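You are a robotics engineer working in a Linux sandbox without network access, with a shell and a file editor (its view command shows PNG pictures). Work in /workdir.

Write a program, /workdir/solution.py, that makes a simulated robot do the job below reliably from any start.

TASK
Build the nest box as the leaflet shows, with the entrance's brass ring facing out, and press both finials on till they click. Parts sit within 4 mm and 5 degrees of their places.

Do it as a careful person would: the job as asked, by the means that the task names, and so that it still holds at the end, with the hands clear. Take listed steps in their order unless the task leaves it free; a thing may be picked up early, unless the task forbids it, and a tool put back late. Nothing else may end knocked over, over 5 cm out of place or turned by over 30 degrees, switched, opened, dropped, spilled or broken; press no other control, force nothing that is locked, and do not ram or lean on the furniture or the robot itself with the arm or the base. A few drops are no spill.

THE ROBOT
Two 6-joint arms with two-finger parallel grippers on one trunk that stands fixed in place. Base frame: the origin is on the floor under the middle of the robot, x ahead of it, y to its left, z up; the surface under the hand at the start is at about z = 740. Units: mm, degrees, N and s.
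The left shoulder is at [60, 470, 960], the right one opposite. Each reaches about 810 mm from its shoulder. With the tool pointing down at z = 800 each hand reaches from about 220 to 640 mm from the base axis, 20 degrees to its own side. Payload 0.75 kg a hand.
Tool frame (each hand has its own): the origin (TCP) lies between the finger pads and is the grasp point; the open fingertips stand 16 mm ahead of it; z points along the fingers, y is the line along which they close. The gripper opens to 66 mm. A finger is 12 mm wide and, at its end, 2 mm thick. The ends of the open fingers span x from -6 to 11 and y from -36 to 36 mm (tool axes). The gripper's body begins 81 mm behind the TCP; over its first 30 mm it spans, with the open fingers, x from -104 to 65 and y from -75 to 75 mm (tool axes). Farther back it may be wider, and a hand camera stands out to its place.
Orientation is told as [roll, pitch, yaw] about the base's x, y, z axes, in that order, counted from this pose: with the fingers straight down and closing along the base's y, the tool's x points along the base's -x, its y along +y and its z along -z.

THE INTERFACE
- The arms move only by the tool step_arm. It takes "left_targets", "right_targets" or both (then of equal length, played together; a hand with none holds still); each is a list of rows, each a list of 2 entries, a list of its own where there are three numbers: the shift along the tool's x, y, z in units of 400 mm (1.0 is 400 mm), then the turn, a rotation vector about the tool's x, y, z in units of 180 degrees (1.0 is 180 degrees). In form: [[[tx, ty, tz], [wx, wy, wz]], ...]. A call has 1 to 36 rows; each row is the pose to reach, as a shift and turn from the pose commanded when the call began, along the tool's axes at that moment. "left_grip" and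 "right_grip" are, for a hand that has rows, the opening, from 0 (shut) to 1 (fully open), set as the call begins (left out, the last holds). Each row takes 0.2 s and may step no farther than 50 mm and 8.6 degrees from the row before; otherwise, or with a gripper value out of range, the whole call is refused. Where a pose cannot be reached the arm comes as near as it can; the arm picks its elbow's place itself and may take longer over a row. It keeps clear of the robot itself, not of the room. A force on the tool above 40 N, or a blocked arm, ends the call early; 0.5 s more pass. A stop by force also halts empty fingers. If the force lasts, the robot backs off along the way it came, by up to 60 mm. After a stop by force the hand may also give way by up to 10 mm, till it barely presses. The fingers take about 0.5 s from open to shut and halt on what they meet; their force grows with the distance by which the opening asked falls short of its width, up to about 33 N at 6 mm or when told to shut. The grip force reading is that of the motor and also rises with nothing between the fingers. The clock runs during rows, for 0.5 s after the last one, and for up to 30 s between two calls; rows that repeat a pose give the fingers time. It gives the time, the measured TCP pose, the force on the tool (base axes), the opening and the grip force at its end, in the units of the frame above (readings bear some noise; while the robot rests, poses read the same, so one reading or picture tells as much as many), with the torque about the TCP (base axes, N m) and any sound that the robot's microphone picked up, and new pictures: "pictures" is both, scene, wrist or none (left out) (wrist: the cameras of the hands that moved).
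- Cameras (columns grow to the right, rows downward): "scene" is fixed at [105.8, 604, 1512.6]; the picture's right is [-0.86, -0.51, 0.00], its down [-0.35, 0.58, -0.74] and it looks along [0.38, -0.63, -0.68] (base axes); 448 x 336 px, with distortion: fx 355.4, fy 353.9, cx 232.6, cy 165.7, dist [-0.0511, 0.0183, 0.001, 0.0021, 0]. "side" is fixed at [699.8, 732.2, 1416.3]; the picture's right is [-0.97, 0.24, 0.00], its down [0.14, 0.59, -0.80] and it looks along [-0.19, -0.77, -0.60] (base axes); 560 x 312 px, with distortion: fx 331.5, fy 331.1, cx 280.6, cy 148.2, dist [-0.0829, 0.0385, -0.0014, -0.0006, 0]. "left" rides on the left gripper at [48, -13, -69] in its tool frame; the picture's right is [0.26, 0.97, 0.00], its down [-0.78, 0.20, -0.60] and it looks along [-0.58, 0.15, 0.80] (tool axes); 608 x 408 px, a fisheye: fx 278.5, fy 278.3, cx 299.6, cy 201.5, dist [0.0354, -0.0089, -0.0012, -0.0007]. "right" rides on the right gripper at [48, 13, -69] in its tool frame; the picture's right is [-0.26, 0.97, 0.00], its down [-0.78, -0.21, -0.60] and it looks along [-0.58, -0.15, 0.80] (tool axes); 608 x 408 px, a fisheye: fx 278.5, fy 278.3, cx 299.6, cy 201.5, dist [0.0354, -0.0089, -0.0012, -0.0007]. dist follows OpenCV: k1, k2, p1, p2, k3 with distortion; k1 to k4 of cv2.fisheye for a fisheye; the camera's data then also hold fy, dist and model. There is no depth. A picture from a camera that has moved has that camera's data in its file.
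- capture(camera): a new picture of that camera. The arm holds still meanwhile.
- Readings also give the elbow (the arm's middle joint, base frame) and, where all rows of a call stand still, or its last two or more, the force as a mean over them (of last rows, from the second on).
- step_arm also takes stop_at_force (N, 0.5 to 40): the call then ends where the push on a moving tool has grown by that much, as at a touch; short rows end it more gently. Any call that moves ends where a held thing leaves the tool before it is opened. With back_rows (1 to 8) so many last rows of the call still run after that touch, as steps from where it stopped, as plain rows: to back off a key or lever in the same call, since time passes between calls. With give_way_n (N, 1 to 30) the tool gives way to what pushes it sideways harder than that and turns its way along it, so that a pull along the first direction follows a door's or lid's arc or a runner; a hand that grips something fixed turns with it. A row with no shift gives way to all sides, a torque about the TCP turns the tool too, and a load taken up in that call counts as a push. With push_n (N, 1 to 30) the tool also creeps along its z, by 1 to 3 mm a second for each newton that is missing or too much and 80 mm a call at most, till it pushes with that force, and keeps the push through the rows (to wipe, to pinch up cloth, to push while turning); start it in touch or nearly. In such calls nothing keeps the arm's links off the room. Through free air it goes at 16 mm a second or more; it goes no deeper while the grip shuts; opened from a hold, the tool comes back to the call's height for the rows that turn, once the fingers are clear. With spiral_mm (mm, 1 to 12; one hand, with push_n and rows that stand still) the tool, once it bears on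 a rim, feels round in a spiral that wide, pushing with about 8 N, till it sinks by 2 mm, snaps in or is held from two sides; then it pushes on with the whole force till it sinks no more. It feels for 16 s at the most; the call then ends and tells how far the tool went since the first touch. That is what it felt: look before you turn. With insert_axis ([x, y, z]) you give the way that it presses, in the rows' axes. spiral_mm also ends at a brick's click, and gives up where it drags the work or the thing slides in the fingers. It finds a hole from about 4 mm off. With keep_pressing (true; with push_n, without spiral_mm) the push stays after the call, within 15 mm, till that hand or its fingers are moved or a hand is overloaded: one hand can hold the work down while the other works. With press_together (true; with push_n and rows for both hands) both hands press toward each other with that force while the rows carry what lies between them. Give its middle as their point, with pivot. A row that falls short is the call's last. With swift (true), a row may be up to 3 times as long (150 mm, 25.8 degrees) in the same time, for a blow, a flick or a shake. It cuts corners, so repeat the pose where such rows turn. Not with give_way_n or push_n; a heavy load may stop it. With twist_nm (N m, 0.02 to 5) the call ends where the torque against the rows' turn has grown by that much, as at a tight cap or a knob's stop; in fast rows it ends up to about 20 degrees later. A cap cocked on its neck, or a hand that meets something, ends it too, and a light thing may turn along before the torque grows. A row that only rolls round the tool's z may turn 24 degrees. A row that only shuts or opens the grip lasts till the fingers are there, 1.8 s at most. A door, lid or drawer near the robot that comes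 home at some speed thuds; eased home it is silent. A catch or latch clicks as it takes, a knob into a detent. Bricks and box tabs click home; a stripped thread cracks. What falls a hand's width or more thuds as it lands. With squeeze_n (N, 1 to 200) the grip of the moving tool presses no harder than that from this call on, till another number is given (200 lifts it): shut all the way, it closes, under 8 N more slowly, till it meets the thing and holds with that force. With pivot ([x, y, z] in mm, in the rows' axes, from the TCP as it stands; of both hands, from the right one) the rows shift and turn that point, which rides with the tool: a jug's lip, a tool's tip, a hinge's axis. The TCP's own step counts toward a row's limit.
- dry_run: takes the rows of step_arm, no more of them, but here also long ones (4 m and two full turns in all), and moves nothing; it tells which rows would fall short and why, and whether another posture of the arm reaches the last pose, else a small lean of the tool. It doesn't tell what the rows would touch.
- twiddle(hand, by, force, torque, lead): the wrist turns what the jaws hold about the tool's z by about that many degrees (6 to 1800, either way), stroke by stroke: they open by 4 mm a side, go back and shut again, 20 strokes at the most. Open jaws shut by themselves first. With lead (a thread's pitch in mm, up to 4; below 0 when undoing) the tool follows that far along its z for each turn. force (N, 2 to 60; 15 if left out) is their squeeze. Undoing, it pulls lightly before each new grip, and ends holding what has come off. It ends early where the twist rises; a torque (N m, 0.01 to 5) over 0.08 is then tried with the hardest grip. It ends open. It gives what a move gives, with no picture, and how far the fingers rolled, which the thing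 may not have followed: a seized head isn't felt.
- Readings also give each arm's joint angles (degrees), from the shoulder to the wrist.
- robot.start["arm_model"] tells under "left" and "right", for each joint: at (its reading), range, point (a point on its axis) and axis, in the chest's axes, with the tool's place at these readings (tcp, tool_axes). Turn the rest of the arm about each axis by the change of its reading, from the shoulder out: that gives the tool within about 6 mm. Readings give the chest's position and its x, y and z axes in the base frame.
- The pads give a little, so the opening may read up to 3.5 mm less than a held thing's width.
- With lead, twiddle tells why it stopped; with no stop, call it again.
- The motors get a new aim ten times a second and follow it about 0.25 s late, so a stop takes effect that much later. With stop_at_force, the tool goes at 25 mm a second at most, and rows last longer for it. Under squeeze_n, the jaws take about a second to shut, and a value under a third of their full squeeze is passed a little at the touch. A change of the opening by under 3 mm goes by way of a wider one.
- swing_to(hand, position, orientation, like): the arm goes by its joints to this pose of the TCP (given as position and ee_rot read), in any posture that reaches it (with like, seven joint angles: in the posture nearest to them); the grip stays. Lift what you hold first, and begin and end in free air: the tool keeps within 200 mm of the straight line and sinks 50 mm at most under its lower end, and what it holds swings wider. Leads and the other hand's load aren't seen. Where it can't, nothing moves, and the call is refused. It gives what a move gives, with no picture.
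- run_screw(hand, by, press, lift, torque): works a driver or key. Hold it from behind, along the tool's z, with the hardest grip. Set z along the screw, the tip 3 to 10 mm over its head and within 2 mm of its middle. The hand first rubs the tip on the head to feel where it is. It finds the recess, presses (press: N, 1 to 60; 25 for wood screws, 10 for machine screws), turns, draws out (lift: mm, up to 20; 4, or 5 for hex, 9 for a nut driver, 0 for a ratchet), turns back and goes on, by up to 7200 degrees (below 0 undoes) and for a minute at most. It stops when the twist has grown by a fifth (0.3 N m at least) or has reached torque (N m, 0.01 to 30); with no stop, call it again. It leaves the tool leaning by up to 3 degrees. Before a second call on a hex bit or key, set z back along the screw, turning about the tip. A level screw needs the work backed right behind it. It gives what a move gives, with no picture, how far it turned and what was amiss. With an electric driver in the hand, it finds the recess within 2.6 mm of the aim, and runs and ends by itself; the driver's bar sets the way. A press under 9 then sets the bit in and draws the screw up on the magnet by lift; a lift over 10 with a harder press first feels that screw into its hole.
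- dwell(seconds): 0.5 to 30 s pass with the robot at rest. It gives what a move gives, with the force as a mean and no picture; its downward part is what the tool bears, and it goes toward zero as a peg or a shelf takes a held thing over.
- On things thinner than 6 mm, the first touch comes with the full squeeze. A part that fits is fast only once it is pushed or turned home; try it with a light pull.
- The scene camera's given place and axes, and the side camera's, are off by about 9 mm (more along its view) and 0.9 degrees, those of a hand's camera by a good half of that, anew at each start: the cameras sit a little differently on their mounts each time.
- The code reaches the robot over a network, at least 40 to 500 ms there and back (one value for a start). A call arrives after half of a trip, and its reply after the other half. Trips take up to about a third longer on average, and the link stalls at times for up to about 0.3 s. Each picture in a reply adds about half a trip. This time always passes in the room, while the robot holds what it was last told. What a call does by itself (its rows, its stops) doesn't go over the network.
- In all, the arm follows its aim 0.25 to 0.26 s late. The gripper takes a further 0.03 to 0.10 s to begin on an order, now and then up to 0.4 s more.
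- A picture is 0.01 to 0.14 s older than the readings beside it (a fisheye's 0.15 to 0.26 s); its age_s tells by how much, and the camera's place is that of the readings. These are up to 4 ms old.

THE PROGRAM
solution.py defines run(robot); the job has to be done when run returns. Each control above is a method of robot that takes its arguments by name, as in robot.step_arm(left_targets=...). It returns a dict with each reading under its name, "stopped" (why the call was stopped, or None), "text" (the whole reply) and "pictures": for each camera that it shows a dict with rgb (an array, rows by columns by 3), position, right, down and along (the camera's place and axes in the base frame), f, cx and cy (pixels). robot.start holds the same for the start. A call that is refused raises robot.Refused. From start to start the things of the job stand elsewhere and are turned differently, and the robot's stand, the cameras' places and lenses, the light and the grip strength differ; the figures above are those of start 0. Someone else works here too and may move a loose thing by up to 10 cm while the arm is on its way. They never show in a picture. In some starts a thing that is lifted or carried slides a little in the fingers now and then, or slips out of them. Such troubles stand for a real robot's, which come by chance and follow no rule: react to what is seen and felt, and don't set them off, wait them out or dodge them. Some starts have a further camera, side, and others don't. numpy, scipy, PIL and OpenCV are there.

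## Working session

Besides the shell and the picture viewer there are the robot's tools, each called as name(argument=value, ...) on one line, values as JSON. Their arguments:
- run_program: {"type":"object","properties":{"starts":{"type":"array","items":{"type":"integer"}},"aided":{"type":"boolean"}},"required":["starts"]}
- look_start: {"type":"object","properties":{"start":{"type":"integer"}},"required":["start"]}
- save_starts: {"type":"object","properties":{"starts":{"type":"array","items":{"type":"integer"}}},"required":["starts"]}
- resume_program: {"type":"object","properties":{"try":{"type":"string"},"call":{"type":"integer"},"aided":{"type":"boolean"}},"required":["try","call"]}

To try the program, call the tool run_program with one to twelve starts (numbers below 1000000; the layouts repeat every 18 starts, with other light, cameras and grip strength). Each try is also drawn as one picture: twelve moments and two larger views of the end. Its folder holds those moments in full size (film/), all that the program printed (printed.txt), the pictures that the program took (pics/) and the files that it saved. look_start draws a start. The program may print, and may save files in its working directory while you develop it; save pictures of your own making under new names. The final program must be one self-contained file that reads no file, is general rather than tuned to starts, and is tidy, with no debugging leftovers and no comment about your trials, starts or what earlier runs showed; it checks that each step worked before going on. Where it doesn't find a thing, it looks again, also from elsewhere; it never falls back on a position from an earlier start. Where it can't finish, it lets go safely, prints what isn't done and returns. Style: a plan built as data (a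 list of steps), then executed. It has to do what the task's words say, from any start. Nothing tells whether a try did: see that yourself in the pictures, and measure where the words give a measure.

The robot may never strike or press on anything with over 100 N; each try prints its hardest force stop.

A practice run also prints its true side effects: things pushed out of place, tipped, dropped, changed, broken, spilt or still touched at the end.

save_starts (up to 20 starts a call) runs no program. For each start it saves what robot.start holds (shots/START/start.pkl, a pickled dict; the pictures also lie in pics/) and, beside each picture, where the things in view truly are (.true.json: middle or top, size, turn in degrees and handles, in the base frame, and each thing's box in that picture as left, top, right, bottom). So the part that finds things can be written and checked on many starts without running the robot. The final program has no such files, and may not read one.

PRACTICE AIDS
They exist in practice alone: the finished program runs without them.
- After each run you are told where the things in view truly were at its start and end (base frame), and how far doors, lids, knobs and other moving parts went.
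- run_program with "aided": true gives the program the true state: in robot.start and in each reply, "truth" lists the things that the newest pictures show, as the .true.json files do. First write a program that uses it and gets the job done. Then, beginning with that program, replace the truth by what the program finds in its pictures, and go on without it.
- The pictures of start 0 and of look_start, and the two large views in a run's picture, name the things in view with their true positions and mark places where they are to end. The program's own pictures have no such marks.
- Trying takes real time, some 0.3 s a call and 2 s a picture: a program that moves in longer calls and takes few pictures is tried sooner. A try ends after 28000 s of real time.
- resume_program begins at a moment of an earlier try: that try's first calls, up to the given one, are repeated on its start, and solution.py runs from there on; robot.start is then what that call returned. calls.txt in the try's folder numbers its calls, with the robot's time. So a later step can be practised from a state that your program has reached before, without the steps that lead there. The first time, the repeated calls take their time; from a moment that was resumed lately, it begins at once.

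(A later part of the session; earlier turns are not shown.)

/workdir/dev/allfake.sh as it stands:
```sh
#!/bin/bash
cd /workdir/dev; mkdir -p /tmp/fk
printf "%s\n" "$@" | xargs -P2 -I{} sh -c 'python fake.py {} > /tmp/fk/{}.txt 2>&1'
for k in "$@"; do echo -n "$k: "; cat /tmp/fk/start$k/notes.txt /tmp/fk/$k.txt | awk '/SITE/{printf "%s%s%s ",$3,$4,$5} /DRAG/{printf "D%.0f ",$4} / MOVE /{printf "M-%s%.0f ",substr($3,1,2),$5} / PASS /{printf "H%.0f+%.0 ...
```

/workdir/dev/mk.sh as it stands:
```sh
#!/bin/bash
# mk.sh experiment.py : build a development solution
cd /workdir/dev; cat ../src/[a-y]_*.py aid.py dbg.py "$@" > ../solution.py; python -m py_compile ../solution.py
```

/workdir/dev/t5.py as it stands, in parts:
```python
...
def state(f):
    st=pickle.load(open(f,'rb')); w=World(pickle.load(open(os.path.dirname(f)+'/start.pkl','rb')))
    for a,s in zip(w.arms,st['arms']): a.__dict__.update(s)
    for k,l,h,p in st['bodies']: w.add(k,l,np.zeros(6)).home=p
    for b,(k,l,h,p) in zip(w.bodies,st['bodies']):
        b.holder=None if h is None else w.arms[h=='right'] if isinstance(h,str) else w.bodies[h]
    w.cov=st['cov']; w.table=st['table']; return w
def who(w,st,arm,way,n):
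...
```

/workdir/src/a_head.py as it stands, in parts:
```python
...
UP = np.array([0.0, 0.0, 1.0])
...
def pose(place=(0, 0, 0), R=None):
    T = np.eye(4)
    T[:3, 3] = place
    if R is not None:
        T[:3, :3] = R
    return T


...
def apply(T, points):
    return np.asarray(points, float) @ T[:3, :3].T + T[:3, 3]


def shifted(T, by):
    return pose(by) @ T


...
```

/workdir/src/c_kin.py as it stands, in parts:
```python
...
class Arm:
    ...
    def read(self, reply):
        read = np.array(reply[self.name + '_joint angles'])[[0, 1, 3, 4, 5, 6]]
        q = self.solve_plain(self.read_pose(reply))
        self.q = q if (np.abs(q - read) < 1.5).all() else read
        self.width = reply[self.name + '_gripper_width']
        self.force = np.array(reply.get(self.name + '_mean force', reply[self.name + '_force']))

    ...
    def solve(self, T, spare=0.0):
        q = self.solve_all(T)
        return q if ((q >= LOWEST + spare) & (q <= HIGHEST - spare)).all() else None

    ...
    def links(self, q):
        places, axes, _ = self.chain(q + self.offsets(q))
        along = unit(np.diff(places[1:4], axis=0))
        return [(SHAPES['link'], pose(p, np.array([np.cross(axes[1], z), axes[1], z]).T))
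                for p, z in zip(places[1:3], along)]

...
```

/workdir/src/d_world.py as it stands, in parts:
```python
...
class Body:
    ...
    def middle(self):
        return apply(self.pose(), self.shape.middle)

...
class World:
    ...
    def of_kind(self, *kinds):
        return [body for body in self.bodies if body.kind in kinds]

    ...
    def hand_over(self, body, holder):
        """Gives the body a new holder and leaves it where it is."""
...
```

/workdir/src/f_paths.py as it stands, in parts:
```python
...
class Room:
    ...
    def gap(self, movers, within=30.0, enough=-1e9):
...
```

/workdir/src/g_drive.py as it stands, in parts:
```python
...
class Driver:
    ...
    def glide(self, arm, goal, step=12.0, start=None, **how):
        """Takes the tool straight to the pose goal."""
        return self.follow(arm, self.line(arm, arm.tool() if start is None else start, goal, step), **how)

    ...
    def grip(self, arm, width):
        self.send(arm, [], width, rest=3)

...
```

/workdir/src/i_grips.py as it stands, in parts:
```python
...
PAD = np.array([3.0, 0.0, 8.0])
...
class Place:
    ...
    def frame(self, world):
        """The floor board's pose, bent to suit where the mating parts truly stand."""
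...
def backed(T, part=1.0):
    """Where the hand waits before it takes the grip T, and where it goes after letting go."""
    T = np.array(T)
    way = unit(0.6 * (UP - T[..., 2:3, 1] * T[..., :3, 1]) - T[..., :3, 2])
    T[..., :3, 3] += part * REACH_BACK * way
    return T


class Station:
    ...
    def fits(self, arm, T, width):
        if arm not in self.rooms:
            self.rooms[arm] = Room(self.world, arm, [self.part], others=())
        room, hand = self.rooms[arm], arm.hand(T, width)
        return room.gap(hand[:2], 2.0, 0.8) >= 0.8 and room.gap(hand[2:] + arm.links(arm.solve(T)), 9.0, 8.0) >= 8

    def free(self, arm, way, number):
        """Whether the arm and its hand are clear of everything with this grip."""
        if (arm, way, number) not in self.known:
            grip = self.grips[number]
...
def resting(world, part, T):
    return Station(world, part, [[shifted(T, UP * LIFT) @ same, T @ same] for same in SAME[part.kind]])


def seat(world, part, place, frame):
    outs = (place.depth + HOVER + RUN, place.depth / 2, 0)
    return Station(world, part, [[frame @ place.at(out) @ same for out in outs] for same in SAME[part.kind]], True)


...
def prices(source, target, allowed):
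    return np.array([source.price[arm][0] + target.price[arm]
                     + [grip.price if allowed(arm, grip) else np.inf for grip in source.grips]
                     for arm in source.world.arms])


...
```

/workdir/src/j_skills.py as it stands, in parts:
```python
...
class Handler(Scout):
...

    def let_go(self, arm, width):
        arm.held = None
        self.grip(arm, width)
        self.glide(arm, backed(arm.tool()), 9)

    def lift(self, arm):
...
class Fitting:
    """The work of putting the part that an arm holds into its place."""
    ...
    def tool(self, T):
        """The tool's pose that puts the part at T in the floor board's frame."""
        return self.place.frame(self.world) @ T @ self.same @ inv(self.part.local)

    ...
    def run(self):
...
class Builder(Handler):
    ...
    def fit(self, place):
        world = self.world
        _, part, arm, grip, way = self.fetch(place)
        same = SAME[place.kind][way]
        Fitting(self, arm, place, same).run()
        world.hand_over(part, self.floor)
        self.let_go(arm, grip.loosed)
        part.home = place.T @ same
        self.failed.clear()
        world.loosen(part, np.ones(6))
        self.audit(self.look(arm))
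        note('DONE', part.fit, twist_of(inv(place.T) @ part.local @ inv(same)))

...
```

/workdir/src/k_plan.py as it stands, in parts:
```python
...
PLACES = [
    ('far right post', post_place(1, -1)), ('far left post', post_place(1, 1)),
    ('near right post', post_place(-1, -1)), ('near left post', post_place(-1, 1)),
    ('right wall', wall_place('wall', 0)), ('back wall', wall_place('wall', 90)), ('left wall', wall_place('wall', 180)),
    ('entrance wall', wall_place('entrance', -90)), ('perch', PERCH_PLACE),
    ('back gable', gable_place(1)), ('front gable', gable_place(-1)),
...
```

```bash
cd /workdir/dev; cat fake.py dbg.py aid.py sum.sh; cat t5.py; cat ../layouts.txt | head -40
```

```text
from lib import *
import lib, shutil
class Fake:
    """kinematics only; pictures are blank"""
    class Refused(Exception): pass
    def __init__(s,k):
        s.start=pickle.load(open(f'/workdir/shots/{k}/start.pkl','rb')); s.w=World(s.start); s.t=0
        s.cmd={a.name:a.read_pose(s.start) for a in s.w.arms}; s.width={a.name:66. for a in s.w.arms}; s.pics=0
    def reply(s):
        from scipy.spatial.transform import Rotation as Rot
        r=dict(time=s.t,stopped=None,text='',pictures={})
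        for a in s.w.arms:
            T=s.cmd[a.name]; q=a.solve_plain(T); n=a.name
            r.update({n+'_position':T[:3,3].tolist(),n+'_ee_rot':Rot.from_matrix(T[:3,:3]@DOWN).as_euler('xyz',degrees=True).tolist(),n+'_joint angles':np.insert(q,2,0).tolist(),n+'_gripper_width':s.width[n],n+'_force':[0,0,0],n+'_finger_force':0})
        return r
    def step_arm(s,**kw):
        for n in s.cmd:
            if n+'_targets' in kw:
                B=s.cmd[n]; assert 1<=len(kw[n+'_targets'])<=36
                for t,w in kw[n+'_targets']:
                    T=B@pose(np.array(t)*400,turn(np.array(w)*180)); d=twist_of(inv(s.cmd[n])@T); assert norm(d[:3])<50 and norm(d[3:])<8.6; s.cmd[n]=T; s.t+=.2
                if n+'_grip' in kw: s.width[n]=kw[n+'_grip']*66 or s.want
        s.t+=.8; return s.reply()
def setup(k,F):
    g={}; exec(compile(open('/workdir/solution.py').read(),'solution.py','exec'),g); g['FRICTION']*=0; g['STIFFNESS']*=1e4
    def look(d,arm): F.pics+=1; return True
    B=g['Builder']; B.look=look; B.audit=lambda *a:None; g['World'].insist=lambda *a:None; co=B.close_on
    def close_on(d,arm,part,grip,there=True): F.want=grip.width-1; co(d,arm,part,grip,there)
    B.close_on=close_on
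    def survey(d):
        w=d.world; f=f'/workdir/dev/found{k}.pkl'; ts=truth_scene(pickle.load(open('/workdir/dev/truths.pkl','rb'))[k]); rnd=np.random.default_rng(int(os.environ.get('SEED',0)))
        x=[T for kind,T in ts if kind=='post rack'][0][0,3]-222; w.table=np.array([[x,-560],[x+600,-560],[x+600,650],[x,650]],np.float32)
        if os.path.exists(f): ts=[t for t in ts if t[0]!='finial']+[t for t in pickle.load(open(f,'rb')) if t[0] in('finial','leaflet')]
        off=rnd.normal(size=3)*[5,5,0]*(os.environ.get('SEED','0')!='0'); w.table=w.table+off[:2].astype(np.float32)
        for kind,T in ts: w.add(kind,shifted(T,off),ON_TABLE)
        f=d.floor; f.local=pose(f.local[:3,3],rz((yaw_of(f.local)+45)%90-45))
        if len(w.of_kind('finial'))<2: del g['PLAN'][-2]
        for a in w.arms: d.park(a)
    g['PLAN'][0]=('survey',survey); return g
if __name__=='__main__':
    k=int(sys.argv[1]); D='/tmp/fk/start%d'%k; shutil.rmtree(D,True); os.makedirs(D); os.chdir(D); F=Fake(k)
    setup(k,F)['run'](F); print('pics',F.pics)
import pickle, time, os
np.set_printoptions(suppress=True,linewidth=200,precision=1)
class Tap:
    def __init__(s,robot): s.r=robot; s.start=robot.start; s.Refused=robot.Refused; s.log=[('start',{},robot.start)]
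    def __getattr__(s,n):
        def f(**kw):
            r=getattr(s.r,n)(**kw); s.log.append((n,kw,r))
            odd=[k for k in r if not k.startswith(('left_','right_','chest','left joints','right joints','stopped in')) and k not in('time','text','stopped','pictures','truth','taken','stops so far')]
            if r.get('stopped') or odd: note('  !',r.get('stopped'),{k:r[k] for k in odd})
            return r
        return f
def keep(d,name):
    w=d.world; st=dict(cov=w.cov,table=w.table,arms=[{k:v for k,v in a.__dict__.items() if k not in('held','grip')} for a in w.arms],
        bodies=[(b.kind,b.local,None if b.holder is None else b.holder.name if isinstance(b.holder,Arm) else w.bodies.index(b.holder),b.home) for b in w.bodies])
    pickle.dump(st,open(name+'.pkl','wb')); note('KEPT',name,'time',d.reply['time'])
def note(*a):
    def f(x): return round(float(x),2) if isinstance(x,float) else tuple(map(f,x)) if isinstance(x,tuple) else x
    with open('notes.txt','a') as o: print(len(TAPPED.log)-1,*map(f,a),file=o)
    if a[0]=='STEP': keep(D,f'k{a[1]}')
    if a[0]=='STEP' and a[1]==globals().get('LAST',99): raise SystemExit
Plain,plain_run=Builder,run
class Builder(Plain):
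    def __init__(d,r):
        global D
        D=d; Plain.__init__(d,r)
    def look(d,arm):
        v=Plain.look(d,arm); n=len(d.robot.log)-1
        cv2.imwrite(f'o{n:04d}.jpg',overlay(d.world,arm,v.shot,1.5,f'{n} {arm.name}')[...,::-1])
        bad=[f'{b.kind}:{b.fit*100:.0f}/{b.seen}' for b in d.world.bodies if b.seen>25 and b.fit<.5]
        if bad: note('   poor',*bad)
        return v
def run(robot):
    global TAPPED
    TAPPED=Tap(robot); t0=time.time(); pickle.dump(robot.start,open('start.pkl','wb'))
    try: plain_run(TAPPED)
    except SystemExit: pass
    except Exception as e:
        import traceback; note(traceback.format_exc()); print('FAILED',repr(e))
    finally:
        keep(D,'last'); pickle.dump(TAPPED.log,open('log.pkl','wb')); print('real',round(time.time()-t0),'cpu',round(time.process_time()))
def truth_scene(things):
    out=[];posts=[];walls=[];roofs=[]
    for t in things:
        n=t['name'];c=np.array(t['centre'],float);y=t['yaw']
        if 'floor' in n: out.append(['floor',pose(c-[0,0,9],rz(y))])
        elif 'post' in n: out.append(['post',pose(c-[0,0,68],rz(y))]);posts.append(c)
        elif 'wall' in n: out.append(['entrance' if 'entr' in n else 'wall',pose(c-[0,0,69],rz(y))]);walls.append(c)
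        elif 'gable' in n: out.append(['gable',pose([c[0],c[1],740],rz(y))])
        elif 'roof' in n: out.append(['roof',pose(c-[0,0,55])]);roofs.append(c)
        elif 'ridge' in n: out.append(['ridge',pose([c[0],c[1],740],rz(y))])
        elif 'finial' in n: out.append(['finial',pose([c[0],c[1],740])])
        elif 'perch' in n: out.append(['perch',pose([c[0],c[1],746.6],rz(y+90))@pose([9,0,0])])
    if len(posts)==4: out.append(['post rack',pose([*np.mean(posts,0)[:2],740])])
    if len(walls)==4: out.append(['wall rack',pose([*np.mean(walls,0)[:2],740])])
    if len(roofs)==2: out.append(['roof rack',pose([*np.mean(roofs,0)[:2],740])])
    return out
def seed(world,things):
    for k,T in truth_scene(things):
        d=np.array([.7,.7,.3,.5,.5,1]) if k in('post','wall','entrance','roof','perch') else ON_TABLE*.7
        world.add(k,T,d)
def overlay(world,arm,shot,z=1.5,text=''):
    im=cv2.resize(shot.rgb,None,fx=z,fy=z,interpolation=cv2.INTER_CUBIC)
    for b,t in world.traces(arm,shot,[0,1]+world.bodies,0.016).items():
        col=(0,255,255) if not isinstance(b,Body) else (0,255,0) if b.fit>=.5 else (255,0,255)
        for u,v in t.pixels: cv2.circle(im,(int((u+.5)*z*4-2),int((v+.5)*z*4-2)),3,col,-1,cv2.LINE_AA,2)
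    cv2.putText(im,text,(4,16),0,.5,(255,255,0),1)
    return im
#!/bin/bash
# one line per part: taps and final state
for d in /workdir/runs/$1*; do echo "== $(basename $d)"; awk '/ FIT /{printf "\n%s %s%s%.0f ",$1,$3,toupper(substr($5,1,1)),$4} / MOVE /{printf "\n%s move-%s ",$1,$3} / DRAG /{printf "\n%s drag ",$1} /  tap /{printf "%s",($NF=="IN")?"I":"."} /  seated /{printf "s"} / DONE /{$1="";$2="";printf " %s",$0} /TROUBLE|Error|Trouble|  ! /{printf " <%s>",$0} /KEPT last/{printf "\nend call %s t %s\n",$1,$5}' $d/notes.txt | cut -c1-200| grep .; done
from lib import *
import lib
exec([l for l in open('/workdir/dev/dbg.py') if l.startswith('PLACES')][0])
def state(f):
    st=pickle.load(open(f,'rb')); w=World(pickle.load(open(os.path.dirname(f)+'/start.pkl','rb')))
    for a,s in zip(w.arms,st['arms']): a.__dict__.update(s)
    for k,l,h,p in st['bodies']: w.add(k,l,np.zeros(6)).home=p
    for b,(k,l,h,p) in zip(w.bodies,st['bodies']):
        b.holder=None if h is None else w.arms[h=='right'] if isinstance(h,str) else w.bodies[h]
    w.cov=st['cov']; w.table=st['table']; return w
def who(w,st,arm,way,n):
    g=st.grips[n]; out=set()
    for i,T in enumerate(st.tools[way,:,n]):
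        ms=arm.hand(T,g.loosed if st.tight else g.open)+arm.links(arm.solve(T))
        for nm,(s,M),need in zip(('f','f','palm','upper','fore'),ms,(.8,.8,8,8,8)):
            if apply(M,s.corners)[:,2].min()-TABLE<need: out.add(nm+'-table')
            for b in w.bodies:
                if b is not st.part and gap_between(s,M,b.shape,b.pose(),20)<need: out.add(f'{nm}-{b.kind}')
            if gap_between(s,M,BEAM,np.eye(4),30)<need+10: out.add(nm+'-beam')
    return ','.join(sorted(out))
if __name__=='__main__':
    np.set_printoptions(precision=0)
    w=state(sys.argv[1]); place=PLACES[int(sys.argv[2])]; fr=place.frame(w); print('site',fr[:2,3])
    for part in [p for p in w.of_kind(place.kind) if p.home is None][:int(sys.argv[4]) if len(sys.argv)>4 else 1]:
        src,tg=resting(w,part,part.pose()),seat(w,part,place,fr); tot=prices(src,tg,False); print('part',part.middle(),yaw_of(part.pose()),np.isfinite(tot).sum())
        for idx in np.argsort(tot,None)[:int(sys.argv[3])]:
            s,way,n=np.unravel_index(idx,tot.shape); a=w.arms[s]; g=src.grips[n]
            if np.isfinite(tot[s,way,n]): print(a.name[0],'%.1f'%tot[s,way,n],apply(g.T,PAD),'z',tg.tools[way,0,n][:3,2]*100,'q',a.solve(tg.tools[way,2,n]),'|',who(w,src,a,0,n),'|',who(w,tg,a,way,n))
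== 0 ['side', 'scene', 'right', 'left']
   entrance wall  [510, 255, 817] 0 0 [95.0, 8.0, 139.0] 
   grooved post   [427, 165, 828] -90 0 [28.0, 28.0, 168.0] 
   grooved post   [493, 165, 828] 90 0 [28.0, 28.0, 168.0] 
   grooved post   [558, 165, 828] 0 0 [28.0, 28.0, 168.0] 
   grooved post   [622, 165, 828] -90 0 [28.0, 28.0, 168.0] 
   mortised floor [560, 15, 749] -86 0 [160.0, 160.0, 18.0] 
   pine gable     [545, -169, 791] -86 0 [140.0, 24.0, 103.0] 
   pine gable     [624, -224, 791] -83 0 [140.0, 24.0, 103.0] 
   plain wall     [510, 305, 817] 0 0 [95.0, 8.0, 139.0] 
   plain wall     [510, 355, 817] 0 0 [95.0, 8.0, 139.0] 
   plain wall     [510, 405, 817] 0 0 [95.0, 8.0, 139.0] 
   red finial     [677, -300, 756] -51 0 [24.0, 23.0, 33.0] 
   teal roof boar [540, -385, 803] -3 90 [110.0, 176.0, 10.0] 
   teal roof boar [540, -335, 803] -3 90 [110.0, 176.0, 10.0] 
   walnut perch   [410, -64, 746] -82 90 [14.0, 14.0, 50.0] 
   white ridge ba [405, -160, 751] -171 0 [176.0, 46.0, 22.0] 
== 1 ['side', 'scene', 'right', 'left']
   entrance wall  [410, 355, 817] 0 0 [95.0, 8.0, 139.0] 
   grooved post   [327, 265, 828] -90 0 [28.0, 28.0, 168.0] 
   grooved post   [393, 265, 828] 90 0 [28.0, 28.0, 168.0] 
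   grooved post   [458, 265, 828] 0 0 [28.0, 28.0, 168.0] 
   grooved post   [522, 265, 828] -90 0 [28.0, 28.0, 168.0] 
   mortised floor [530, 131, 749] -89 0 [160.0, 160.0, 18.0] 
   pine gable     [471, -113, 791] -89 0 [140.0, 24.0, 103.0] 
   pine gable     [564, -104, 791] -66 0 [140.0, 24.0, 103.0] 
   plain wall     [410, 405, 817] 0 0 [95.0, 8.0, 139.0] 
   plain wall     [410, 455, 817] 0 0 [95.0, 8.0, 139.0] 
   plain wall     [410, 505, 817] 0 0 [95.0, 8.0, 139.0] 
   red finial     [290, 27, 756] 86 0 [24.0, 23.0, 33.0] 
   teal roof boar [440, -285, 803] -3 90 [110.0, 176.0, 10.0] 
   teal roof boar [440, -235, 803] -3 90 [110.0, 176.0, 10.0] 
   walnut perch   [296, -31, 746] -122 90 [14.0, 14.0, 50.0] 
   white ridge ba [361, 106, 751] 98 0 [176.0, 46.0, 22.0] 
== 2 ['side', 'scene', 'right', 'left']
   entrance wall  [460, 305, 817] 0 0 [95.0, 8.0, 139.0] 
   grooved post   [377, 215, 828] -90 0 [28.0, 28.0, 168.0] 
   grooved post   [443, 215, 828] 90 0 [28.0, 28.0, 168.0] 
   grooved post   [508, 215, 828] 0 0 [28.0, 28.0, 168.0] 
   grooved post   [572, 215, 828] -90 0 [28.0, 28.0, 168.0] 
```

```bash
cd /workdir/dev; cat lib.py; python - <<'E'
import re
s=open('t5.py').read()
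s=s.replace("exec([l for l in open('/workdir/dev/dbg.py') if l.startswith('PLACES')][0])\n","")
s=s.replace("place=PLACES[int(sys.argv[2])]","place=PLACES[int(sys.argv[2])][1]").replace("prices(src,tg,False)","prices(src,tg,firm)")
open('t5.py','w').write(s)
E
ls /tmp/fk/start0; tail -5 /tmp/fk/start0/notes.txt | cut -c1-200
cat > t10.py <<'E'
from t5 import *
np.set_printoptions(precision=0)
w=state(sys.argv[1]); place=PLACES[12][1]; fr=place.frame(w); print('site',fr[:2,3])
for part in [p for p in w.of_kind('roof') if p.home is None]:
    src,tg=resting(w,part,part.pose()),seat(w,part,place,fr)
    print(part.middle())
    for nm,st in(('src',src),('tg',tg)):
      for a in w.arms:
        P=st.price[a] if st is tg else st.price[a][:1]
        k=0
        for idx in np.argsort(P,None):
            way,n=np.unravel_index(idx,P.shape)
            if not np.isfinite(P[way,n]) or k>5: break
            if way and nm=='tg': continue
            k+=1
            g=st.grips[n]; print(nm,a.name[0],'%.1f'%P[way,n],way,apply(g.T,PAD),'z',st.tools[way,0,n][:3,2]*100,'q',a.solve(st.tools[way,0,n]),who(w,st,a,way,n))
E
python t10.py /tmp/fk/start0/k13.pkl
```

```text
import os
os.environ.setdefault('OMP_NUM_THREADS','1'); os.environ.setdefault('OPENBLAS_NUM_THREADS','1')
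import glob, pickle, json, time, sys, types
_m=types.ModuleType('sol'); sys.modules['sol']=_m
for _f in sorted(glob.glob('/workdir/src/[a-y]_*.py')): exec(compile(open(_f).read(),_f,'exec'),_m.__dict__)
globals().update({k:v for k,v in _m.__dict__.items() if not k.startswith('__')})
np.set_printoptions(suppress=True,linewidth=200,precision=2)
exec(open('/workdir/dev/aid.py').read())
def start_truth(s):
    seen={}
    for f in glob.glob(f'/workdir/shots/{s%18}/pics/*.true.json'):
        for t in json.load(open(f))['things']: seen[(t['name'],tuple(t['centre']))]=t
    return [seen[k] for k in sorted(seen)]
def save(im,f='/workdir/v/m.png'): cv2.imwrite(f,im[...,::-1])
def grid(ims,cols):
    h=max(i.shape[0] for i in ims);w=max(i.shape[1] for i in ims)
    W=np.zeros((h*((len(ims)+cols-1)//cols),w*cols,3),np.uint8)
    for k,i in enumerate(ims): W[(k//cols)*h:(k//cols)*h+i.shape[0],(k%cols)*w:(k%cols)*w+i.shape[1]]=i
    return W
def load(run): return pickle.load(open(glob.glob(f'/workdir/runs/{run}*/log.pkl')[0],'rb'))
COL=dict(floor=(230,160,70),post=(120,70,30),wall=(220,200,120),entrance=(255,220,0),gable=(240,220,170),roof=(0,160,160),ridge=(255,255,255),finial=(255,0,0),perch=(150,70,30))
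def topdown(things,text='',s=.4,extra=()):
    im=np.full((int(660*s),int(1250*s),3),(70,100,90),np.uint8)
    px=lambda P:np.c_[(625-P[:,1])*s,(830-P[:,0])*s].round().astype(np.int32)
    for y in (470,-470): cv2.circle(im,tuple(px(np.array([[60,y]]))[0].tolist()),int(590*s),(100,130,160),1)
    for k,T in sorted(things,key=lambda t:'rack' not in t[0]):
        cv2.fillConvexPoly(im,cv2.convexHull(px(apply(T,SHAPES[k].corners))),COL.get(k,(170,150,110)))
    for P in extra: cv2.polylines(im,[cv2.convexHull(px(P))],True,(255,0,255),1)
    cv2.putText(im,text,(4,16),0,.5,(255,255,0),1); im[-1]=0; im[:,-1]=0
    return im
k0.pkl
k1.pkl
k10.pkl
k11.pkl
k12.pkl
k13.pkl
k2.pkl
k3.pkl
k4.pkl
k5.pkl
k6.pkl
k7.pkl
k8.pkl
k9.pkl
last.pkl
log.pkl
notes.txt
start.pkl
246 TROUBLE found no way to take the roof to its place
246 TROUBLE found no way to take the roof to its place
246 TROUBLE found no way to take the roof to its place
246 TROUBLE found no way to take the roof to its place
246 KEPT last time 662.8
site [370.  30.]
[ 540. -335.  803.]
src r 0.0 0 [  0.   0. 106.] z [   0.    0. -100.] q [16. 35. 76.  0. 69. 16.] 
src r 0.0 0 [ 0.  0. 98.] z [   0.    0. -100.] q [16. 36. 77.  0. 68. 16.] 
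src r 0.0 0 [  0.   0. 106.] z [ 21.   0. -98.] q [17. 28. 90. -4. 51. 20.] 
src r 0.1 0 [ 0.  0. 98.] z [ 21.   0. -98.] q [17. 29. 90. -5. 50. 20.] 
src r 1.0 0 [  0.   0. 106.] z [ 41.   0. -91.] q [ 19.  23. 101. -14.  34.  29.] 
src r 1.3 0 [ 0.  0. 98.] z [ 41.   0. -91.] q [ 19.  24. 102. -14.  33.  29.] 
tg l 0.5 0 [  0.   0. 106.] z [ -0. -71. -71.] q [45. 21. 90. 46. 44. 19.] f-roof
tg l 0.5 0 [ 0.  0. 98.] z [ -0. -71. -71.] q [46. 22. 89. 46. 44. 19.] f-roof
tg l 0.5 0 [  0.   0. 106.] z [-21. -69. -69.] q [42. 27. 80. 49. 60. 16.] f-roof
tg l 0.5 0 [ 0.  0. 98.] z [-21. -69. -69.] q [42. 28. 79. 49. 60. 16.] f-roof
tg l 1.1 0 [  0.   0. 106.] z [-41. -65. -65.] q [40. 35. 68. 51. 76. 17.] f-roof
tg l 1.1 0 [  0.   0. 106.] z [ 87. -35. -35.] q [ 72.  22. 104. -96.  46. -10.] f-gable,f-roof,palm-roof
tg r 0.9 0 [ 0.  0. 98.] z [ 95. -22. -22.] q [  78.   45.   69.  -78.   86. -112.] f-gable,f-roof,palm-roof
tg r 1.0 0 [ 0.  0. 98.] z [ 95. -22. -22.] q [ 78.  46.  67. -78.  86.  66.] f-gable,f-roof,palm-roof
tg r 1.1 0 [  0.   0. 106.] z [ 95. -22. -22.] q [  78.   46.   67.  -78.   86. -114.] f-gable,f-roof,palm-roof
tg r 1.4 0 [ 0.  0. 12.] z [95. 22. 22.] q [  73.   45.  109. -122.   89.  112.] f-gable,f-post,fore-beam,palm-beam
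tg r 1.4 0 [0. 0. 4.] z [95. 22. 22.] q [  73.   46.  110. -122.   90.  113.] f-post,fore-beam,palm-beam
tg r 1.4 0 [ 0.  0. 12.] z [95. 22. 22.] q [  73.   46.  110. -122.   90.  -68.] f-gable,f-post,fore-beam,palm-beam
```

```bash
cd /workdir/runs; ls -d 01[3-6]*; for d in 015*; do echo == $d; grep -n -A14 "FIT roof" $d/notes.txt | cut -c1-170 | grep -v poor | head -40; done
```

```text
013_start0
013_start1
013_start2
013_start3
014_start0
015_start0
015_start15
015_start2
015_start3
016_start18
016_start19
016_start20
016_start21
016_start22
016_start23
016_start25
016_start26
016_start28
016_start30
016_start31
016_start34
== 015_start0
== 015_start15
== 015_start2
336:533 FIT roof 0.5 right [ 490.3 -285.1  803. ] z [-0. -0. -1.] [  3.   0. 106.]
337-539 at grip 0.36 0.35
338-540 width 9.8 19.9
340-542 lifted 9.8 0.99 [ 0.1 -0.  -0.8 -1.4  0.3  0. ]
341-544 carried 1.0 [ 0.  -0.1 -0.5 -0.4  0.2  0.1] [52.5 35.  61.3 34.3 51.7 37.5]
342-546 observed 0.97 [ 0.1 -1.   0.1] [ 1.5  0.2  0.2  0.  -0.2  0.5]
343-549   hover 0 [ 1.2 17.2  0.4] seen [ 1.4 17.2  0.9 -0.4 -0.3 -0.1] 0.9
344-552   tap [-0.7 11.   0. ] seen [-0.7 11.2 -1.1 -0.  -0.1 -0.5] 0.9 hand [ 1.  -0.2  0.3 -0.3 -0.8  0.1] IN
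345-553   in -1.0 -0.6 [-0.7 -0.5  0.   0.   0.3 -0. ] [16.8 21.  -2. ]
346-554   push 8 [-1.6 -1.3 -0.4  0.   0.4 -0.1] [ 6.6 10.3  6.9] 9.8
348-557   seated 0.91 [-1.9 -0.6 -0.5 -0.2  0.7 -0.1] [ 1.1 -0.1  0.1 -0.3 -0.7  0. ]
350-560 DONE 0.91 [-1.5  0.3 -0.7  0.2  1.   0.1]
--
352:560 FIT roof 9.3 right [ 490.3 -335.   802.7] z [ 0.8 -0.  -0.6] [-87.2   0.   57.3]
353-561 TROUBLE no free way for the right arm
354-561 KEPT k13 time 1127.7
355-561 MOVE ridge right 0.06 [-3.  0. 22.] [ 321.3 -170.4  751. ] [ 370. -150.] 0.0
357-565 at grip 1.73 -0.15
358-566 at grip 0.88 1.24
359-567 width 45.1 20.2
360-569 lifted 45.1 0.78 [-0.1 -0.1 -1.6  0.1 -0.7  0. ]
361-573 down [-1.6 -0.6 -0.  -0.3  0.2  0.1]
363-576 MOVED 0.86 [-0.6 -1.1 -1.5 -0.4 -0.   0.2]
364-576 FIT ridge 3.9 right [ 370.6 -148.9  751. ] z [ 0.7 -0.  -0.7] [-3.9  0.  21.6]
365-581 at grip 0.33 0.73
366-582 width 44.7 19.6
== 015_start3
```

```bash
cd /workdir/src; python - <<'E'
s=open('i_grips.py').read()
s=s.replace("""        room, hand = self.rooms[arm], arm.hand(T, width)
        return room.gap(hand[:2], 2.0, 0.8) >= 0.8 and room.gap(hand[2:] + arm.links(arm.solve(T)), 9.0, 8.0) >= 8
""","""        room, hand = self.rooms[arm], arm.hand(T, width)
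        if self.tight and self.part.kind == 'roof':
            # The lower finger stays against the board as the hand opens, and may just brush the other board.
            hand = arm.hand(T, 5.0)
        return room.gap(hand[:2], 2.0, 0.8) >= 0.8 and room.gap(hand[2:] + arm.links(arm.solve(T)), 9.0, 8.0) >= 8
""")
open('i_grips.py','w').write(s)
E
cd ../dev; python t10.py /tmp/fk/start0/k13.pkl | head -3; ./mk.sh; time ./allfake.sh 0 2
```

```text
site [370.  30.]
[ 540. -335.  803.]
src r 0.0 0 [  0.   0. 106.] z [   0.    0. -100.] q [16. 35. 76.  0. 69. 16.] 
0: [370.30.] M-pe0 D1 pL2 pL0 pL1 pL2 wL12 wL5 wL0 eL0 pR0 gR2 M-ga4 gR0 rR0 H1+2 rR6 fR2 fR1 t 881 cpu 34 pics 111
2: [360.40.] M-pe0 D1 pL1 pL0 pL0 pL1 wL9 wL2 wL0 eL0 M-pe1 pR3 M-ga0 gR2 gR1 rR0 H1+2 M-ri1 rR7 fR2 fR7 t 984 cpu 58 pics 117
real	0m58.511s
user	1m31.563s
sys	0m0.678s
```

```bash
cd /workdir/src; python - <<'E'
s=open('j_skills.py').read()
s=s.replace("""    def let_go(self, arm, width):
        arm.held = None
        self.grip(arm, width)
        self.glide(arm, backed(arm.tool()), 9)
""","""    def let_go(self, arm, width, aside=0 * UP):
        arm.held = None
        self.glide(arm, shifted(arm.tool(), aside), width=width, rest=2, trust=0)
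        self.glide(arm, backed(arm.tool()), 9)
""")
s=s.replace("""        Fitting(self, arm, place, same).run()
        world.hand_over(part, self.floor)
        self.let_go(arm, grip.loosed)
""","""        fitting = Fitting(self, arm, place, same)
        fitting.run()
        world.hand_over(part, self.floor)
        self.let_go(arm, grip.loosed, -fitting.axis * (3 if place.kind == 'roof' else 0))
""")
open('j_skills.py','w').write(s)
E
cd ../dev; ./mk.sh; (./allfake.sh 1 3 4 5 6 7 8 9 10 11 12 13 14 15 16 17 > /tmp/fk/all.txt 2>&1; cat /tmp/fk/all.txt)
```

```text
1: [400.60.] M-ga0 M-ri3 D0 pL2 pL0 pL0 pL0 wL6 wL3 wL0 eL0 <181 TROUBLE found no way to take the perch to its place> <181 TROUBLE found no way to take the perch to its place> <181 TROUBLE found no way to take the perch to its place> <181 TROUBLE found no way to take the perch to its place> t 490 cpu 30 pics 60
3: [390.30.] M-ga1 M-ri0 M-fi0 D0 pL2 pL0 pL0 pL0 <112 TROUBLE found no way to take the wall to its place> <112 TROUBLE found no way to take the wall to its place> <112 TROUBLE found no way to take the wall to its place> <112 TROUBLE found no way to take the wall to its place> t 304 cpu 23 pics 35
4: [420.30.] M-pe0 D0 pL9 pL0 pL1 pL2 <84 TROUBLE found no way to take the wall to its place> <84 TROUBLE found no way to take the wall to its place> <84 TROUBLE found no way to take the wall to its place> <84 TROUBLE found no way to take the wall to its place> t 217 cpu 12 pics 29
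5: [380.40.] M-ga2 M-pe4 M-ri0 D0 pL2 pL0 pL0 pL0 wL11 wL4 wL0 eL0 M-pe1 pL2 gR3 M-ga5 gR0 rR1 H1+2 <310 TROUBLE found no way to take the ridge to its place> <310 TROUBLE found no way to take the ridge to its place> <310 TROUBLE found no way to take the ridge to its place> <310 TROUBLE found no way to take the ridge to its place> t 863 cpu 60 pics 101
6: [360.30.] M-pe1 M-ri0 D0 pL1 pL0 pL0 pL1 wL12 wL2 wL0 eL0 M-pe1 pL3 gR2 gR1 rR0 H1+2 M-ri0 rR4 fR4 t 878 cpu 49 pics 111
7: [410.20.] M-ga0 M-fi0 D1 pL4 pL0 pL1 pL1 wL20 wL11 wL1 eL2 <176 TROUBLE found no way to take the perch to its place> <176 TROUBLE found no way to take the perch to its place> <176 TROUBLE found no way to take the perch to its place> <176 TROUBLE found no way to take the perch to its place> t 459 cpu 36 pics 60
8: [370.50.] M-pe0 M-fi0 D4 pL1 pL0 pL0 pL2 wL10 wL4 wL0 eL0 M-pe0 pR1 M-ga1 gR2 M-ga5 gR1 rR1 H1+2 M-ri0 rR8 fL1 <355 TROUBLE found no way to take the finial to its place> <355 TROUBLE found no way to take the finial to its place> <355 TROUBLE found no way to take the finial to its place> <355 TROUBLE found no way to take the finial to its place> t 966 cpu 93 pics 117
9: [370.-10.] M-pe1 D0 <23 TROUBLE found no way to take the post to its place> <23 TROUBLE found no way to take the post to its place> <23 TROUBLE found no way to take the post to its place> <23 TROUBLE found no way to take the post to its place> t 63 cpu 7 pics 5
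10: [360.30.] M-pe1 D0 pL1 pL0 pL0 pL1 wL10 wL2 wL0 eL0 M-pe1 pR3 gR2 gR2 rR0 H1+2 M-ri0 rR4 fR2 fR1 t 926 cpu 55 pics 114
11: [390.30.] M-ga0 D0 pL2 pL0 pL0 pL1 wL15 wL7 wL0 eL1 <167 TROUBLE found no way to take the perch to its place> <167 TROUBLE found no way to take the perch to its place> <167 TROUBLE found no way to take the perch to its place> <167 TROUBLE found no way to take the perch to its place> t 466 cpu 42 pics 57
12: [350.40.] M-fi0 D0 pL1 pL0 pL0 pL1 wL9 wL1 wL0 eL0 <172 TROUBLE found no way to take the perch to its place> <172 TROUBLE found no way to take the perch to its place> <172 TROUBLE found no way to take the perch to its place> <172 TROUBLE found no way to take the perch to its place> t 477 cpu 44 pics 57
13: [360.40.] M-ga0 M-pe0 M-fi0 D0 pL1 pL0 pL0 pL0 wL6 wL2 wL0 eL0 pL3 gR2 gR1 rR0 H1+2 M-ri1 rR6 fL1 fR1 t 1024 cpu 73 pics 117
14: [390.40.] M-ri0 D2 pL2 pL0 pL0 pL1 wL13 wL6 wL0 eL0 <169 TROUBLE found no way to take the perch to its place> <169 TROUBLE found no way to take the perch to its place> <169 TROUBLE found no way to take the perch to its place> <169 TROUBLE found no way to take the perch to its place> t 460 cpu 37 pics 57
15: [360.40.] M-fi0 M-pe1 D0 pL1 pL0 pL0 pL1 wL9 wL2 wL0 eL0 M-pe1 pL3 M-ga0 gR2 M-ga7 gR1 rR0 H1+2 M-ri0 rR6 fR2 t 983 cpu 72 pics 117
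16: [400.30.] D0 pL3 pL0 pL1 pL0 wL10 wL5 wL1 eL1 <154 TROUBLE found no way to take the perch to its place> <154 TROUBLE found no way to take the perch to its place> <154 TROUBLE found no way to take the perch to its place> <154 TROUBLE found no way to take the perch to its place> t 417 cpu 35 pics 54
17: [370.30.] M-pe0 D0 pL2 pL0 pL1 pL2 wL12 wL5 wL0 eL0 pR1 M-ga0 gR2 M-ga5 gR1 rR0 H1+2 rR4 fR2 t 899 cpu 50 pics 108
```

run_program(starts=[36,38,46,49], aided=true)

```text
start 36: the program ran to its end; ended at 1607 s after 630 calls; force stops 0; side effects: none; picture: runs/017_start36/film.png
truly, at the start (base frame, mm): mortised floor board middle [560.0, 15.0, 749.0], turned -86.0 degrees; grooved post middle [427.0, 165.0, 828.0], turned -90.0 degrees; grooved post middle [493.0, 165.0, 828.0], turned 90.0 degrees; grooved post middle [558.0, 165.0, 828.0], turned 0.0 degrees; grooved post middle [622.0, 165.0, 828.0], turned -90.0 degrees; entrance wall middle [510.0, 255.0, 817.0], turned 0.0 degrees; plain wall middle [510.0, 305.0, 817.0], turned 0.0 degrees; plain wall middle [510.0, 355.0, 817.0], turned 0.0 degrees; plain wall middle [510.0, 405.0, 817.0], turned 0.0 degrees; walnut perch middle [410.0, -64.0, 746.0], turned -82.0 degrees; pine gable middle [545.0, -169.0, 791.0], turned -86.0 degrees; pine gable middle [624.0, -224.0, 791.0], turned -83.0 degrees; teal roof board middle [540.0, -335.0, 803.0], turned -3.0 degrees; teal roof board middle [540.0, -385.0, 803.0], turned -3.0 degrees; white ridge bar middle [405.0, -160.0, 751.0], turned -171.0 degrees; red finial middle [677.0, -300.0, 756.0], turned -51.0 degrees
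truly, at the end (base frame, mm): mortised floor board middle [383.0, 32.0, 749.0], turned -90.0 degrees; grooved post middle [439.0, 88.0, 826.0], turned 180.0 degrees; grooved post middle [439.0, -25.0, 826.0], turned 90.0 degrees; grooved post middle [327.0, -24.0, 826.0], turned 0.0 degrees; grooved post middle [327.0, 88.0, 826.0], turned -90.0 degrees; entrance wall middle [327.0, 32.0, 827.0], turned -90.0 degrees; plain wall middle [383.0, -25.0, 827.0], turned 0.0 degrees; plain wall middle [439.0, 32.0, 827.0], turned -90.0 degrees; plain wall middle [384.0, 88.0, 827.0], turned 180.0 degrees; walnut perch middle [313.0, 32.0, 817.0], turned -89.0 degrees; pine gable middle [439.0, 31.0, 949.0], turned -90.0 degrees; pine gable middle [327.0, 31.0, 950.0], turned -90.0 degrees; teal roof board middle [383.0, 89.0, 933.0], turned 90.0 degrees; teal roof board middle [383.0, -27.0, 933.0], turned 90.0 degrees; white ridge bar middle [383.0, 32.0, 980.0], turned 0.0 degrees; red finial middle [327.0, 31.0, 1008.0], turned -36.0 degrees
The nest box is built.
real 2526 cpu 283

start 38: the program ran to its end; ended at 886 s after 371 calls; force stops 0; side effects: none; picture: runs/017_start38/film.png
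truly, at the start (base frame, mm): mortised floor board middle [558.0, 55.0, 749.0], turned -104.0 degrees; grooved post middle [377.0, 215.0, 828.0], turned -90.0 degrees; grooved post middle [442.0, 215.0, 828.0], turned 90.0 degrees; grooved post middle [507.0, 215.0, 828.0], turned 0.0 degrees; grooved post middle [572.0, 215.0, 828.0], turned -90.0 degrees; entrance wall middle [460.0, 305.0, 817.0], turned 0.0 degrees; plain wall middle [460.0, 355.0, 817.0], turned 0.0 degrees; plain wall middle [460.0, 405.0, 817.0], turned 0.0 degrees; plain wall middle [460.0, 455.0, 817.0], turned 0.0 degrees; walnut perch middle [407.0, -40.0, 746.0], turned -83.0 degrees; pine gable middle [486.0, -157.0, 791.0], turned -83.0 degrees; pine gable middle [541.0, -165.0, 791.0], turned -91.0 degrees; teal roof board middle [490.0, -285.0, 803.0], turned -3.0 degrees; teal roof board middle [490.0, -335.0, 803.0], turned -3.0 degrees; white ridge bar middle [321.0, -171.0, 751.0], turned -99.0 degrees; red finial middle [642.0, -120.0, 756.0], turned 50.0 degrees
truly, at the end (base frame, mm): mortised floor board middle [366.0, 45.0, 749.0], turned -90.0 degrees; grooved post middle [422.0, -11.0, 826.0], turned 91.0 degrees; grooved post middle [422.0, 102.0, 826.0], turned -180.0 degrees; grooved post middle [310.0, -11.0, 826.0], turned 0.0 degrees; grooved post middle [310.0, 101.0, 826.0], turned -90.0 degrees; entrance wall middle [310.0, 44.0, 827.0], turned -90.0 degrees; plain wall middle [366.0, 101.0, 827.0], turned 0.0 degrees; plain wall middle [422.0, 45.0, 827.0], turned 90.0 degrees; plain wall middle [367.0, -11.0, 827.0], turned -180.0 degrees; walnut perch middle [297.0, 44.0, 817.0], turned -88.0 degrees; pine gable middle [422.0, 45.0, 949.0], turned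 90.0 degrees; pine gable middle [310.0, 45.0, 950.0], turned -90.0 degrees; teal roof board middle [490.0, -285.0, 803.0], turned -3.0 degrees; teal roof board middle [498.0, -335.0, 803.0], turned -90.0 degrees; white ridge bar middle [321.0, -171.0, 751.0], turned -99.0 degrees; red finial middle [642.0, -120.0, 756.0], turned 50.0 degrees
Stopped: no free way for the right arm
Not done: fit the left roof board; fit the right roof board; fit the ridge bar; fit the back finial; fit the front finial; take the hands clear
real 1314 cpu 200

start 46: the program ran to its end; ended at 1006 s after 419 calls; force stops 0; side effects: none; picture: runs/017_start46/film.png
truly, at the start (base frame, mm): mortised floor board middle [434.0, 2.0, 749.0], turned -176.0 degrees; grooved post middle [377.0, 165.0, 828.0], turned -90.0 degrees; grooved post middle [443.0, 165.0, 828.0], turned 90.0 degrees; grooved post middle [508.0, 165.0, 828.0], turned 0.0 degrees; grooved post middle [572.0, 165.0, 828.0], turned -90.0 degrees; entrance wall middle [460.0, 255.0, 817.0], turned 0.0 degrees; plain wall middle [460.0, 305.0, 817.0], turned 0.0 degrees; plain wall middle [460.0, 355.0, 817.0], turned 0.0 degrees; plain wall middle [460.0, 405.0, 817.0], turned 0.0 degrees; walnut perch middle [303.0, -64.0, 746.0], turned -81.0 degrees; pine gable middle [473.0, -214.0, 791.0], turned -115.0 degrees; pine gable middle [561.0, -132.0, 791.0], turned -92.0 degrees; teal roof board middle [490.0, -335.0, 803.0], turned -3.0 degrees; teal roof board middle [490.0, -385.0, 803.0], turned -3.0 degrees; white ridge bar middle [386.0, -203.0, 751.0], turned 92.0 degrees; red finial middle [315.0, -130.0, 756.0], turned -90.0 degrees
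truly, at the end (base frame, mm): mortised floor board middle [367.0, 33.0, 749.0], turned -179.0 degrees; grooved post middle [424.0, -22.0, 826.0], turned 91.0 degrees; grooved post middle [421.0, 90.0, 826.0], turned -179.0 degrees; grooved post middle [312.0, -25.0, 826.0], turned 1.0 degrees; grooved post middle [309.0, 87.0, 826.0], turned -89.0 degrees; entrance wall middle [311.0, 31.0, 827.0], turned -89.0 degrees; plain wall middle [368.0, -24.0, 827.0], turned 1.0 degrees; plain wall middle [365.0, 89.0, 827.0], turned -179.0 degrees; plain wall middle [422.0, 34.0, 827.0], turned 91.0 degrees; walnut perch middle [297.0, 31.0, 817.0], turned -87.0 degrees; pine gable middle [311.0, 31.0, 950.0], turned 91.0 degrees; pine gable middle [423.0, 34.0, 950.0], turned -89.0 degrees; teal roof board middle [365.0, 91.0, 933.0], turned 91.0 degrees; teal roof board middle [368.0, -25.0, 933.0], turned 91.0 degrees; white ridge bar middle [367.0, 33.0, 980.0], turned 2.0 degrees; red finial middle [423.0, 34.0, 1008.0], turned -178.0 degrees
The nest box is built.
real 1489 cpu 194

start 49: the program ran to its end; ended at 294 s after 103 calls; force stops 0; side effects: none; picture: runs/017_start49/film.png
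truly, at the start (base frame, mm): mortised floor board middle [506.0, -10.0, 749.0], turned 170.0 degrees; grooved post middle [327.0, 165.0, 828.0], turned -90.0 degrees; grooved post middle [392.0, 165.0, 828.0], turned 90.0 degrees; grooved post middle [457.0, 165.0, 828.0], turned 0.0 degrees; grooved post middle [522.0, 165.0, 828.0], turned -90.0 degrees; entrance wall middle [410.0, 255.0, 817.0], turned 0.0 degrees; plain wall middle [410.0, 305.0, 817.0], turned 0.0 degrees; plain wall middle [410.0, 355.0, 817.0], turned 0.0 degrees; plain wall middle [410.0, 405.0, 817.0], turned 0.0 degrees; walnut perch middle [359.0, 13.0, 746.0], turned -57.0 degrees; pine gable middle [374.0, -126.0, 791.0], turned -85.0 degrees; pine gable middle [476.0, -199.0, 791.0], turned -73.0 degrees; teal roof board middle [440.0, -335.0, 803.0], turned -3.0 degrees; teal roof board middle [440.0, -385.0, 803.0], turned -3.0 degrees; white ridge bar middle [272.0, -147.0, 751.0], turned -93.0 degrees; red finial middle [349.0, 86.0, 756.0], turned -32.0 degrees
truly, at the end (base frame, mm): mortised floor board middle [424.0, 4.0, 749.0], turned 169.0 degrees; grooved post middle [327.0, 165.0, 828.0], turned -90.0 degrees; grooved post middle [392.0, 165.0, 828.0], turned 90.0 degrees; grooved post middle [457.0, 165.0, 828.0], turned 0.0 degrees; grooved post middle [522.0, 165.0, 828.0], turned -90.0 degrees; entrance wall middle [410.0, 255.0, 817.0], turned 0.0 degrees; plain wall middle [410.0, 305.0, 817.0], turned 0.0 degrees; plain wall middle [410.0, 355.0, 817.0], turned 0.0 degrees; plain wall middle [410.0, 405.0, 817.0], turned 0.0 degrees; walnut perch middle [521.0, 484.0, 746.0], turned -120.0 degrees; pine gable middle [346.0, -212.0, 791.0], turned -90.0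 degrees; pine gable middle [476.0, -199.0, 791.0], turned -73.0 degrees; teal roof board middle [440.0, -335.0, 803.0], turned -3.0 degrees; teal roof board middle [440.0, -385.0, 803.0], turned -3.0 degrees; white ridge bar middle [272.0, -147.0, 751.0], turned -93.0 degrees; red finial middle [320.0, 481.0, 756.0], turned 15.0 degrees
Stopped: the fingers did not get hold of the floor
Not done: bring the floor board within reach; fit the far right post; fit the far left post; fit the near right post; fit the near left post; fit the right wall; fit the back wall; fit the left wall; fit the entrance wall; fit the perch; fit the back gable; fit the front gable; fit the left roof board; fit the right roof board; fit the ridge bar; fit the back finial; fit the front finial; take the hands clear
real 417 cpu 102
```

```bash
cd /workdir; git add -A src dev/*.py dev/*.sh >/dev/null 2>&1; git commit -qm "first full build" ; dev/sum.sh 017
```

```text
== 017_start36
19 move-perch 
35 drag 
45 postL3 Is   0.85 [ 1. -0.3 0.3 -0.3 -0.4 -0.1]
67 postL0 Is   0.96 [-0.1 -0. -0.2 -0.1 -0. 0.1]
87 postL1 Is   0.97 [ 0.2 1.1 0.9 0.5 -0. -0.3]
110 postL2 Is   0.95 [-0.2 0.2 0.1 -0.2 -0.1 -0.5]
132 wallL13 Is   0.86 [-1.5 -0.4 1.5 0.2 1.9 -0.1]
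158 wallL7 Is   0.99 [-0.7 0.3 0.1 0.1 1. -0.3]
185 wallL0 Is   0.91 [-1.9 -1. -0.9 -0.3 0.6 0.1]
210 entranceL1 Is   0.99 [ 0.4 -0.3 0.9 -0.3 -0.8 0.2]
236 perchR1 Is   0.88 [0.9 0.6 1.5 0.1 0.8 0.5]
257 gableR2 Is   0.98 [ 0.6 -0.8 -0. 0.1 0.1 0.3]
277 move-gable 
292 gableR1 Is   0.99 [ 1. -0.1 0.4 0.1 0.1 -0.3]
314 roofR1 Is   0.88 [ 0.3 -0.4 0.8 -0.1 0.3 -0.1]Is   1.0 [-0. 0.2 0.3 0. 0. -0. ]
367 move-ridge 
381 ridgeR5 IsIsIsIsIsIsIsIsIsIs <537 TROUBLE the ridge would not go into its place>
546 ridgeR5 IsIs   0.65 [ 0.9 0.4 0.1 -0.6 -0. 0.2]
583 finialR2 I <599   ! None {'heard': 'snap'}>s   0.85 [ 0.4 -0. 0.1 0.7 -0.2 -0.6]
604 finialR1 I <622   ! None {'heard': 'snap'}>s   0.94 [ 0.3 -0.2 0. 0.9 -0.3 -0.4]
end call 630 t 1606.4
== 017_start38
19 move-perch 
35 drag 
49 postL1 Is   0.9 [ 1.3 -0.6 0.2 -0.4 -0.4 0.4]
71 postL0 Is   0.95 [-0.3 0.2 0.2 0.1 0.1 -0.3]
91 postL0 Is   0.93 [-0.1 -0.1 0.3 -0.2 -0.1 -0.5]
114 postL1 Is   0.95 [ 0.3 0.1 0.4 0.1 -0.1 0. ]
134 wallL9 Is   0.97 [ 2.3 0.2 2.1 0.2 -0.3 0.3]
160 wallL2 Is   0.82 [ 0.6 -0.2 -0.6 -0. -0.6 -0. ]
185 wallL0 Is   0.97 [-0.2 1.5 -0.4 0.4 -0.4 0.8]
209 entranceL0 Is   0.93 [ 1.2 1.4 0.1 0.7 -0.4 0.1]
235 perchR0 Is   0.69 [ 1. -1. 2.5 0.4 -1. 0.7]
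256 move-gable 
271 gableR2 Is   0.84 [-0.5 -0.4 0.4 0. -0.1 -0.4]
291 gableR1 Is   0.9 [ 0.2 -1. 0.3 -0.3 -0.1 -0.1]
313 roofR1  <319 TROUBLE no free way for the right arm>
328 roofR1  <334 TROUBLE no free way for the right arm>
343 roofR2  <349 TROUBLE no free way for the right arm>
357 roofR2  <363 TROUBLE no free way for the right arm>
end call 371 t 885.8
== 017_start46
19 move-perch 
34 drag 
44 postL1 Is   0.9 [ 0.9 -0.7 0.6 -0.3 -0.1 0.1]
65 postL0 Is   0.93 [-0.8 -0.4 -0.5 -0.2 0. -0.1]
87 postL0 Is   0.96 [ 0.7 -1.4 0.3 0.2 0.1 0.2]
109 postL1 Is   0.69 [-0.1 0.6 -1.1 -0.7 -0.2 1. ]
131 wallL11 Is   0.96 [ 0.6 -0.4 0.4 -0.2 1.1 0.5]
156 wallL2 Is   0.86 [-0.7 0.2 -0.7 -0. 0.1 0.2]
180 wallL0 Is   0.81 [-0.1 0.6 -1. 0.2 -0.3 0.6]
205 entranceL0 Is   0.97 [ 3.4 0.5 0.3 -0.4 -1.7 0.1]
231 perchR2 Is   0.92 [-0.2 -0.5 -0.2 0.1 -0.9 -0.4]
253 gableR2 Is   0.79 [ 0.2 -0.7 0.3 -0. -0.1 0.6]
276 gableR2 Is   0.8 [-0.4 -0.4 0.1 0.2 0.1 0.3]
299 roofR0 Is   0.95 [ 0.6 -0.7 -1.2 0.1 -0.7 0.2]Is   0.99 [-1.9 -0.2 1. 0.1 -0. 0.4]
352 ridgeR5 Is   0.57 [-0.1 -0.1 0. -1.1 -0.2 0.4]
375 finialR2 I <392   ! None {'heard': 'snap'}>s   0.7 [-0.5 0.1 0.1 -1. 0.1 0.8]
397 finialR1  <411   ! None {'heard': 'snap'}>Is   0.88 [-0.2 -0.7 1.3 -2.3 0.6 -0.6]
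end call 419 t 1005.6
== 017_start49
19 move-gable 
34 move-finial 
52 move-perch 
69 drag  <71 TROUBLE things have been moved>
71 drag  <82 TROUBLE the fingers did not get hold of the floor>
82 drag  <92 TROUBLE the fingers did not get hold of the floor>
92 drag  <103 TROUBLE the fingers did not get hold of the floor>
end call 103 t 294.0bash: git: command not found
```

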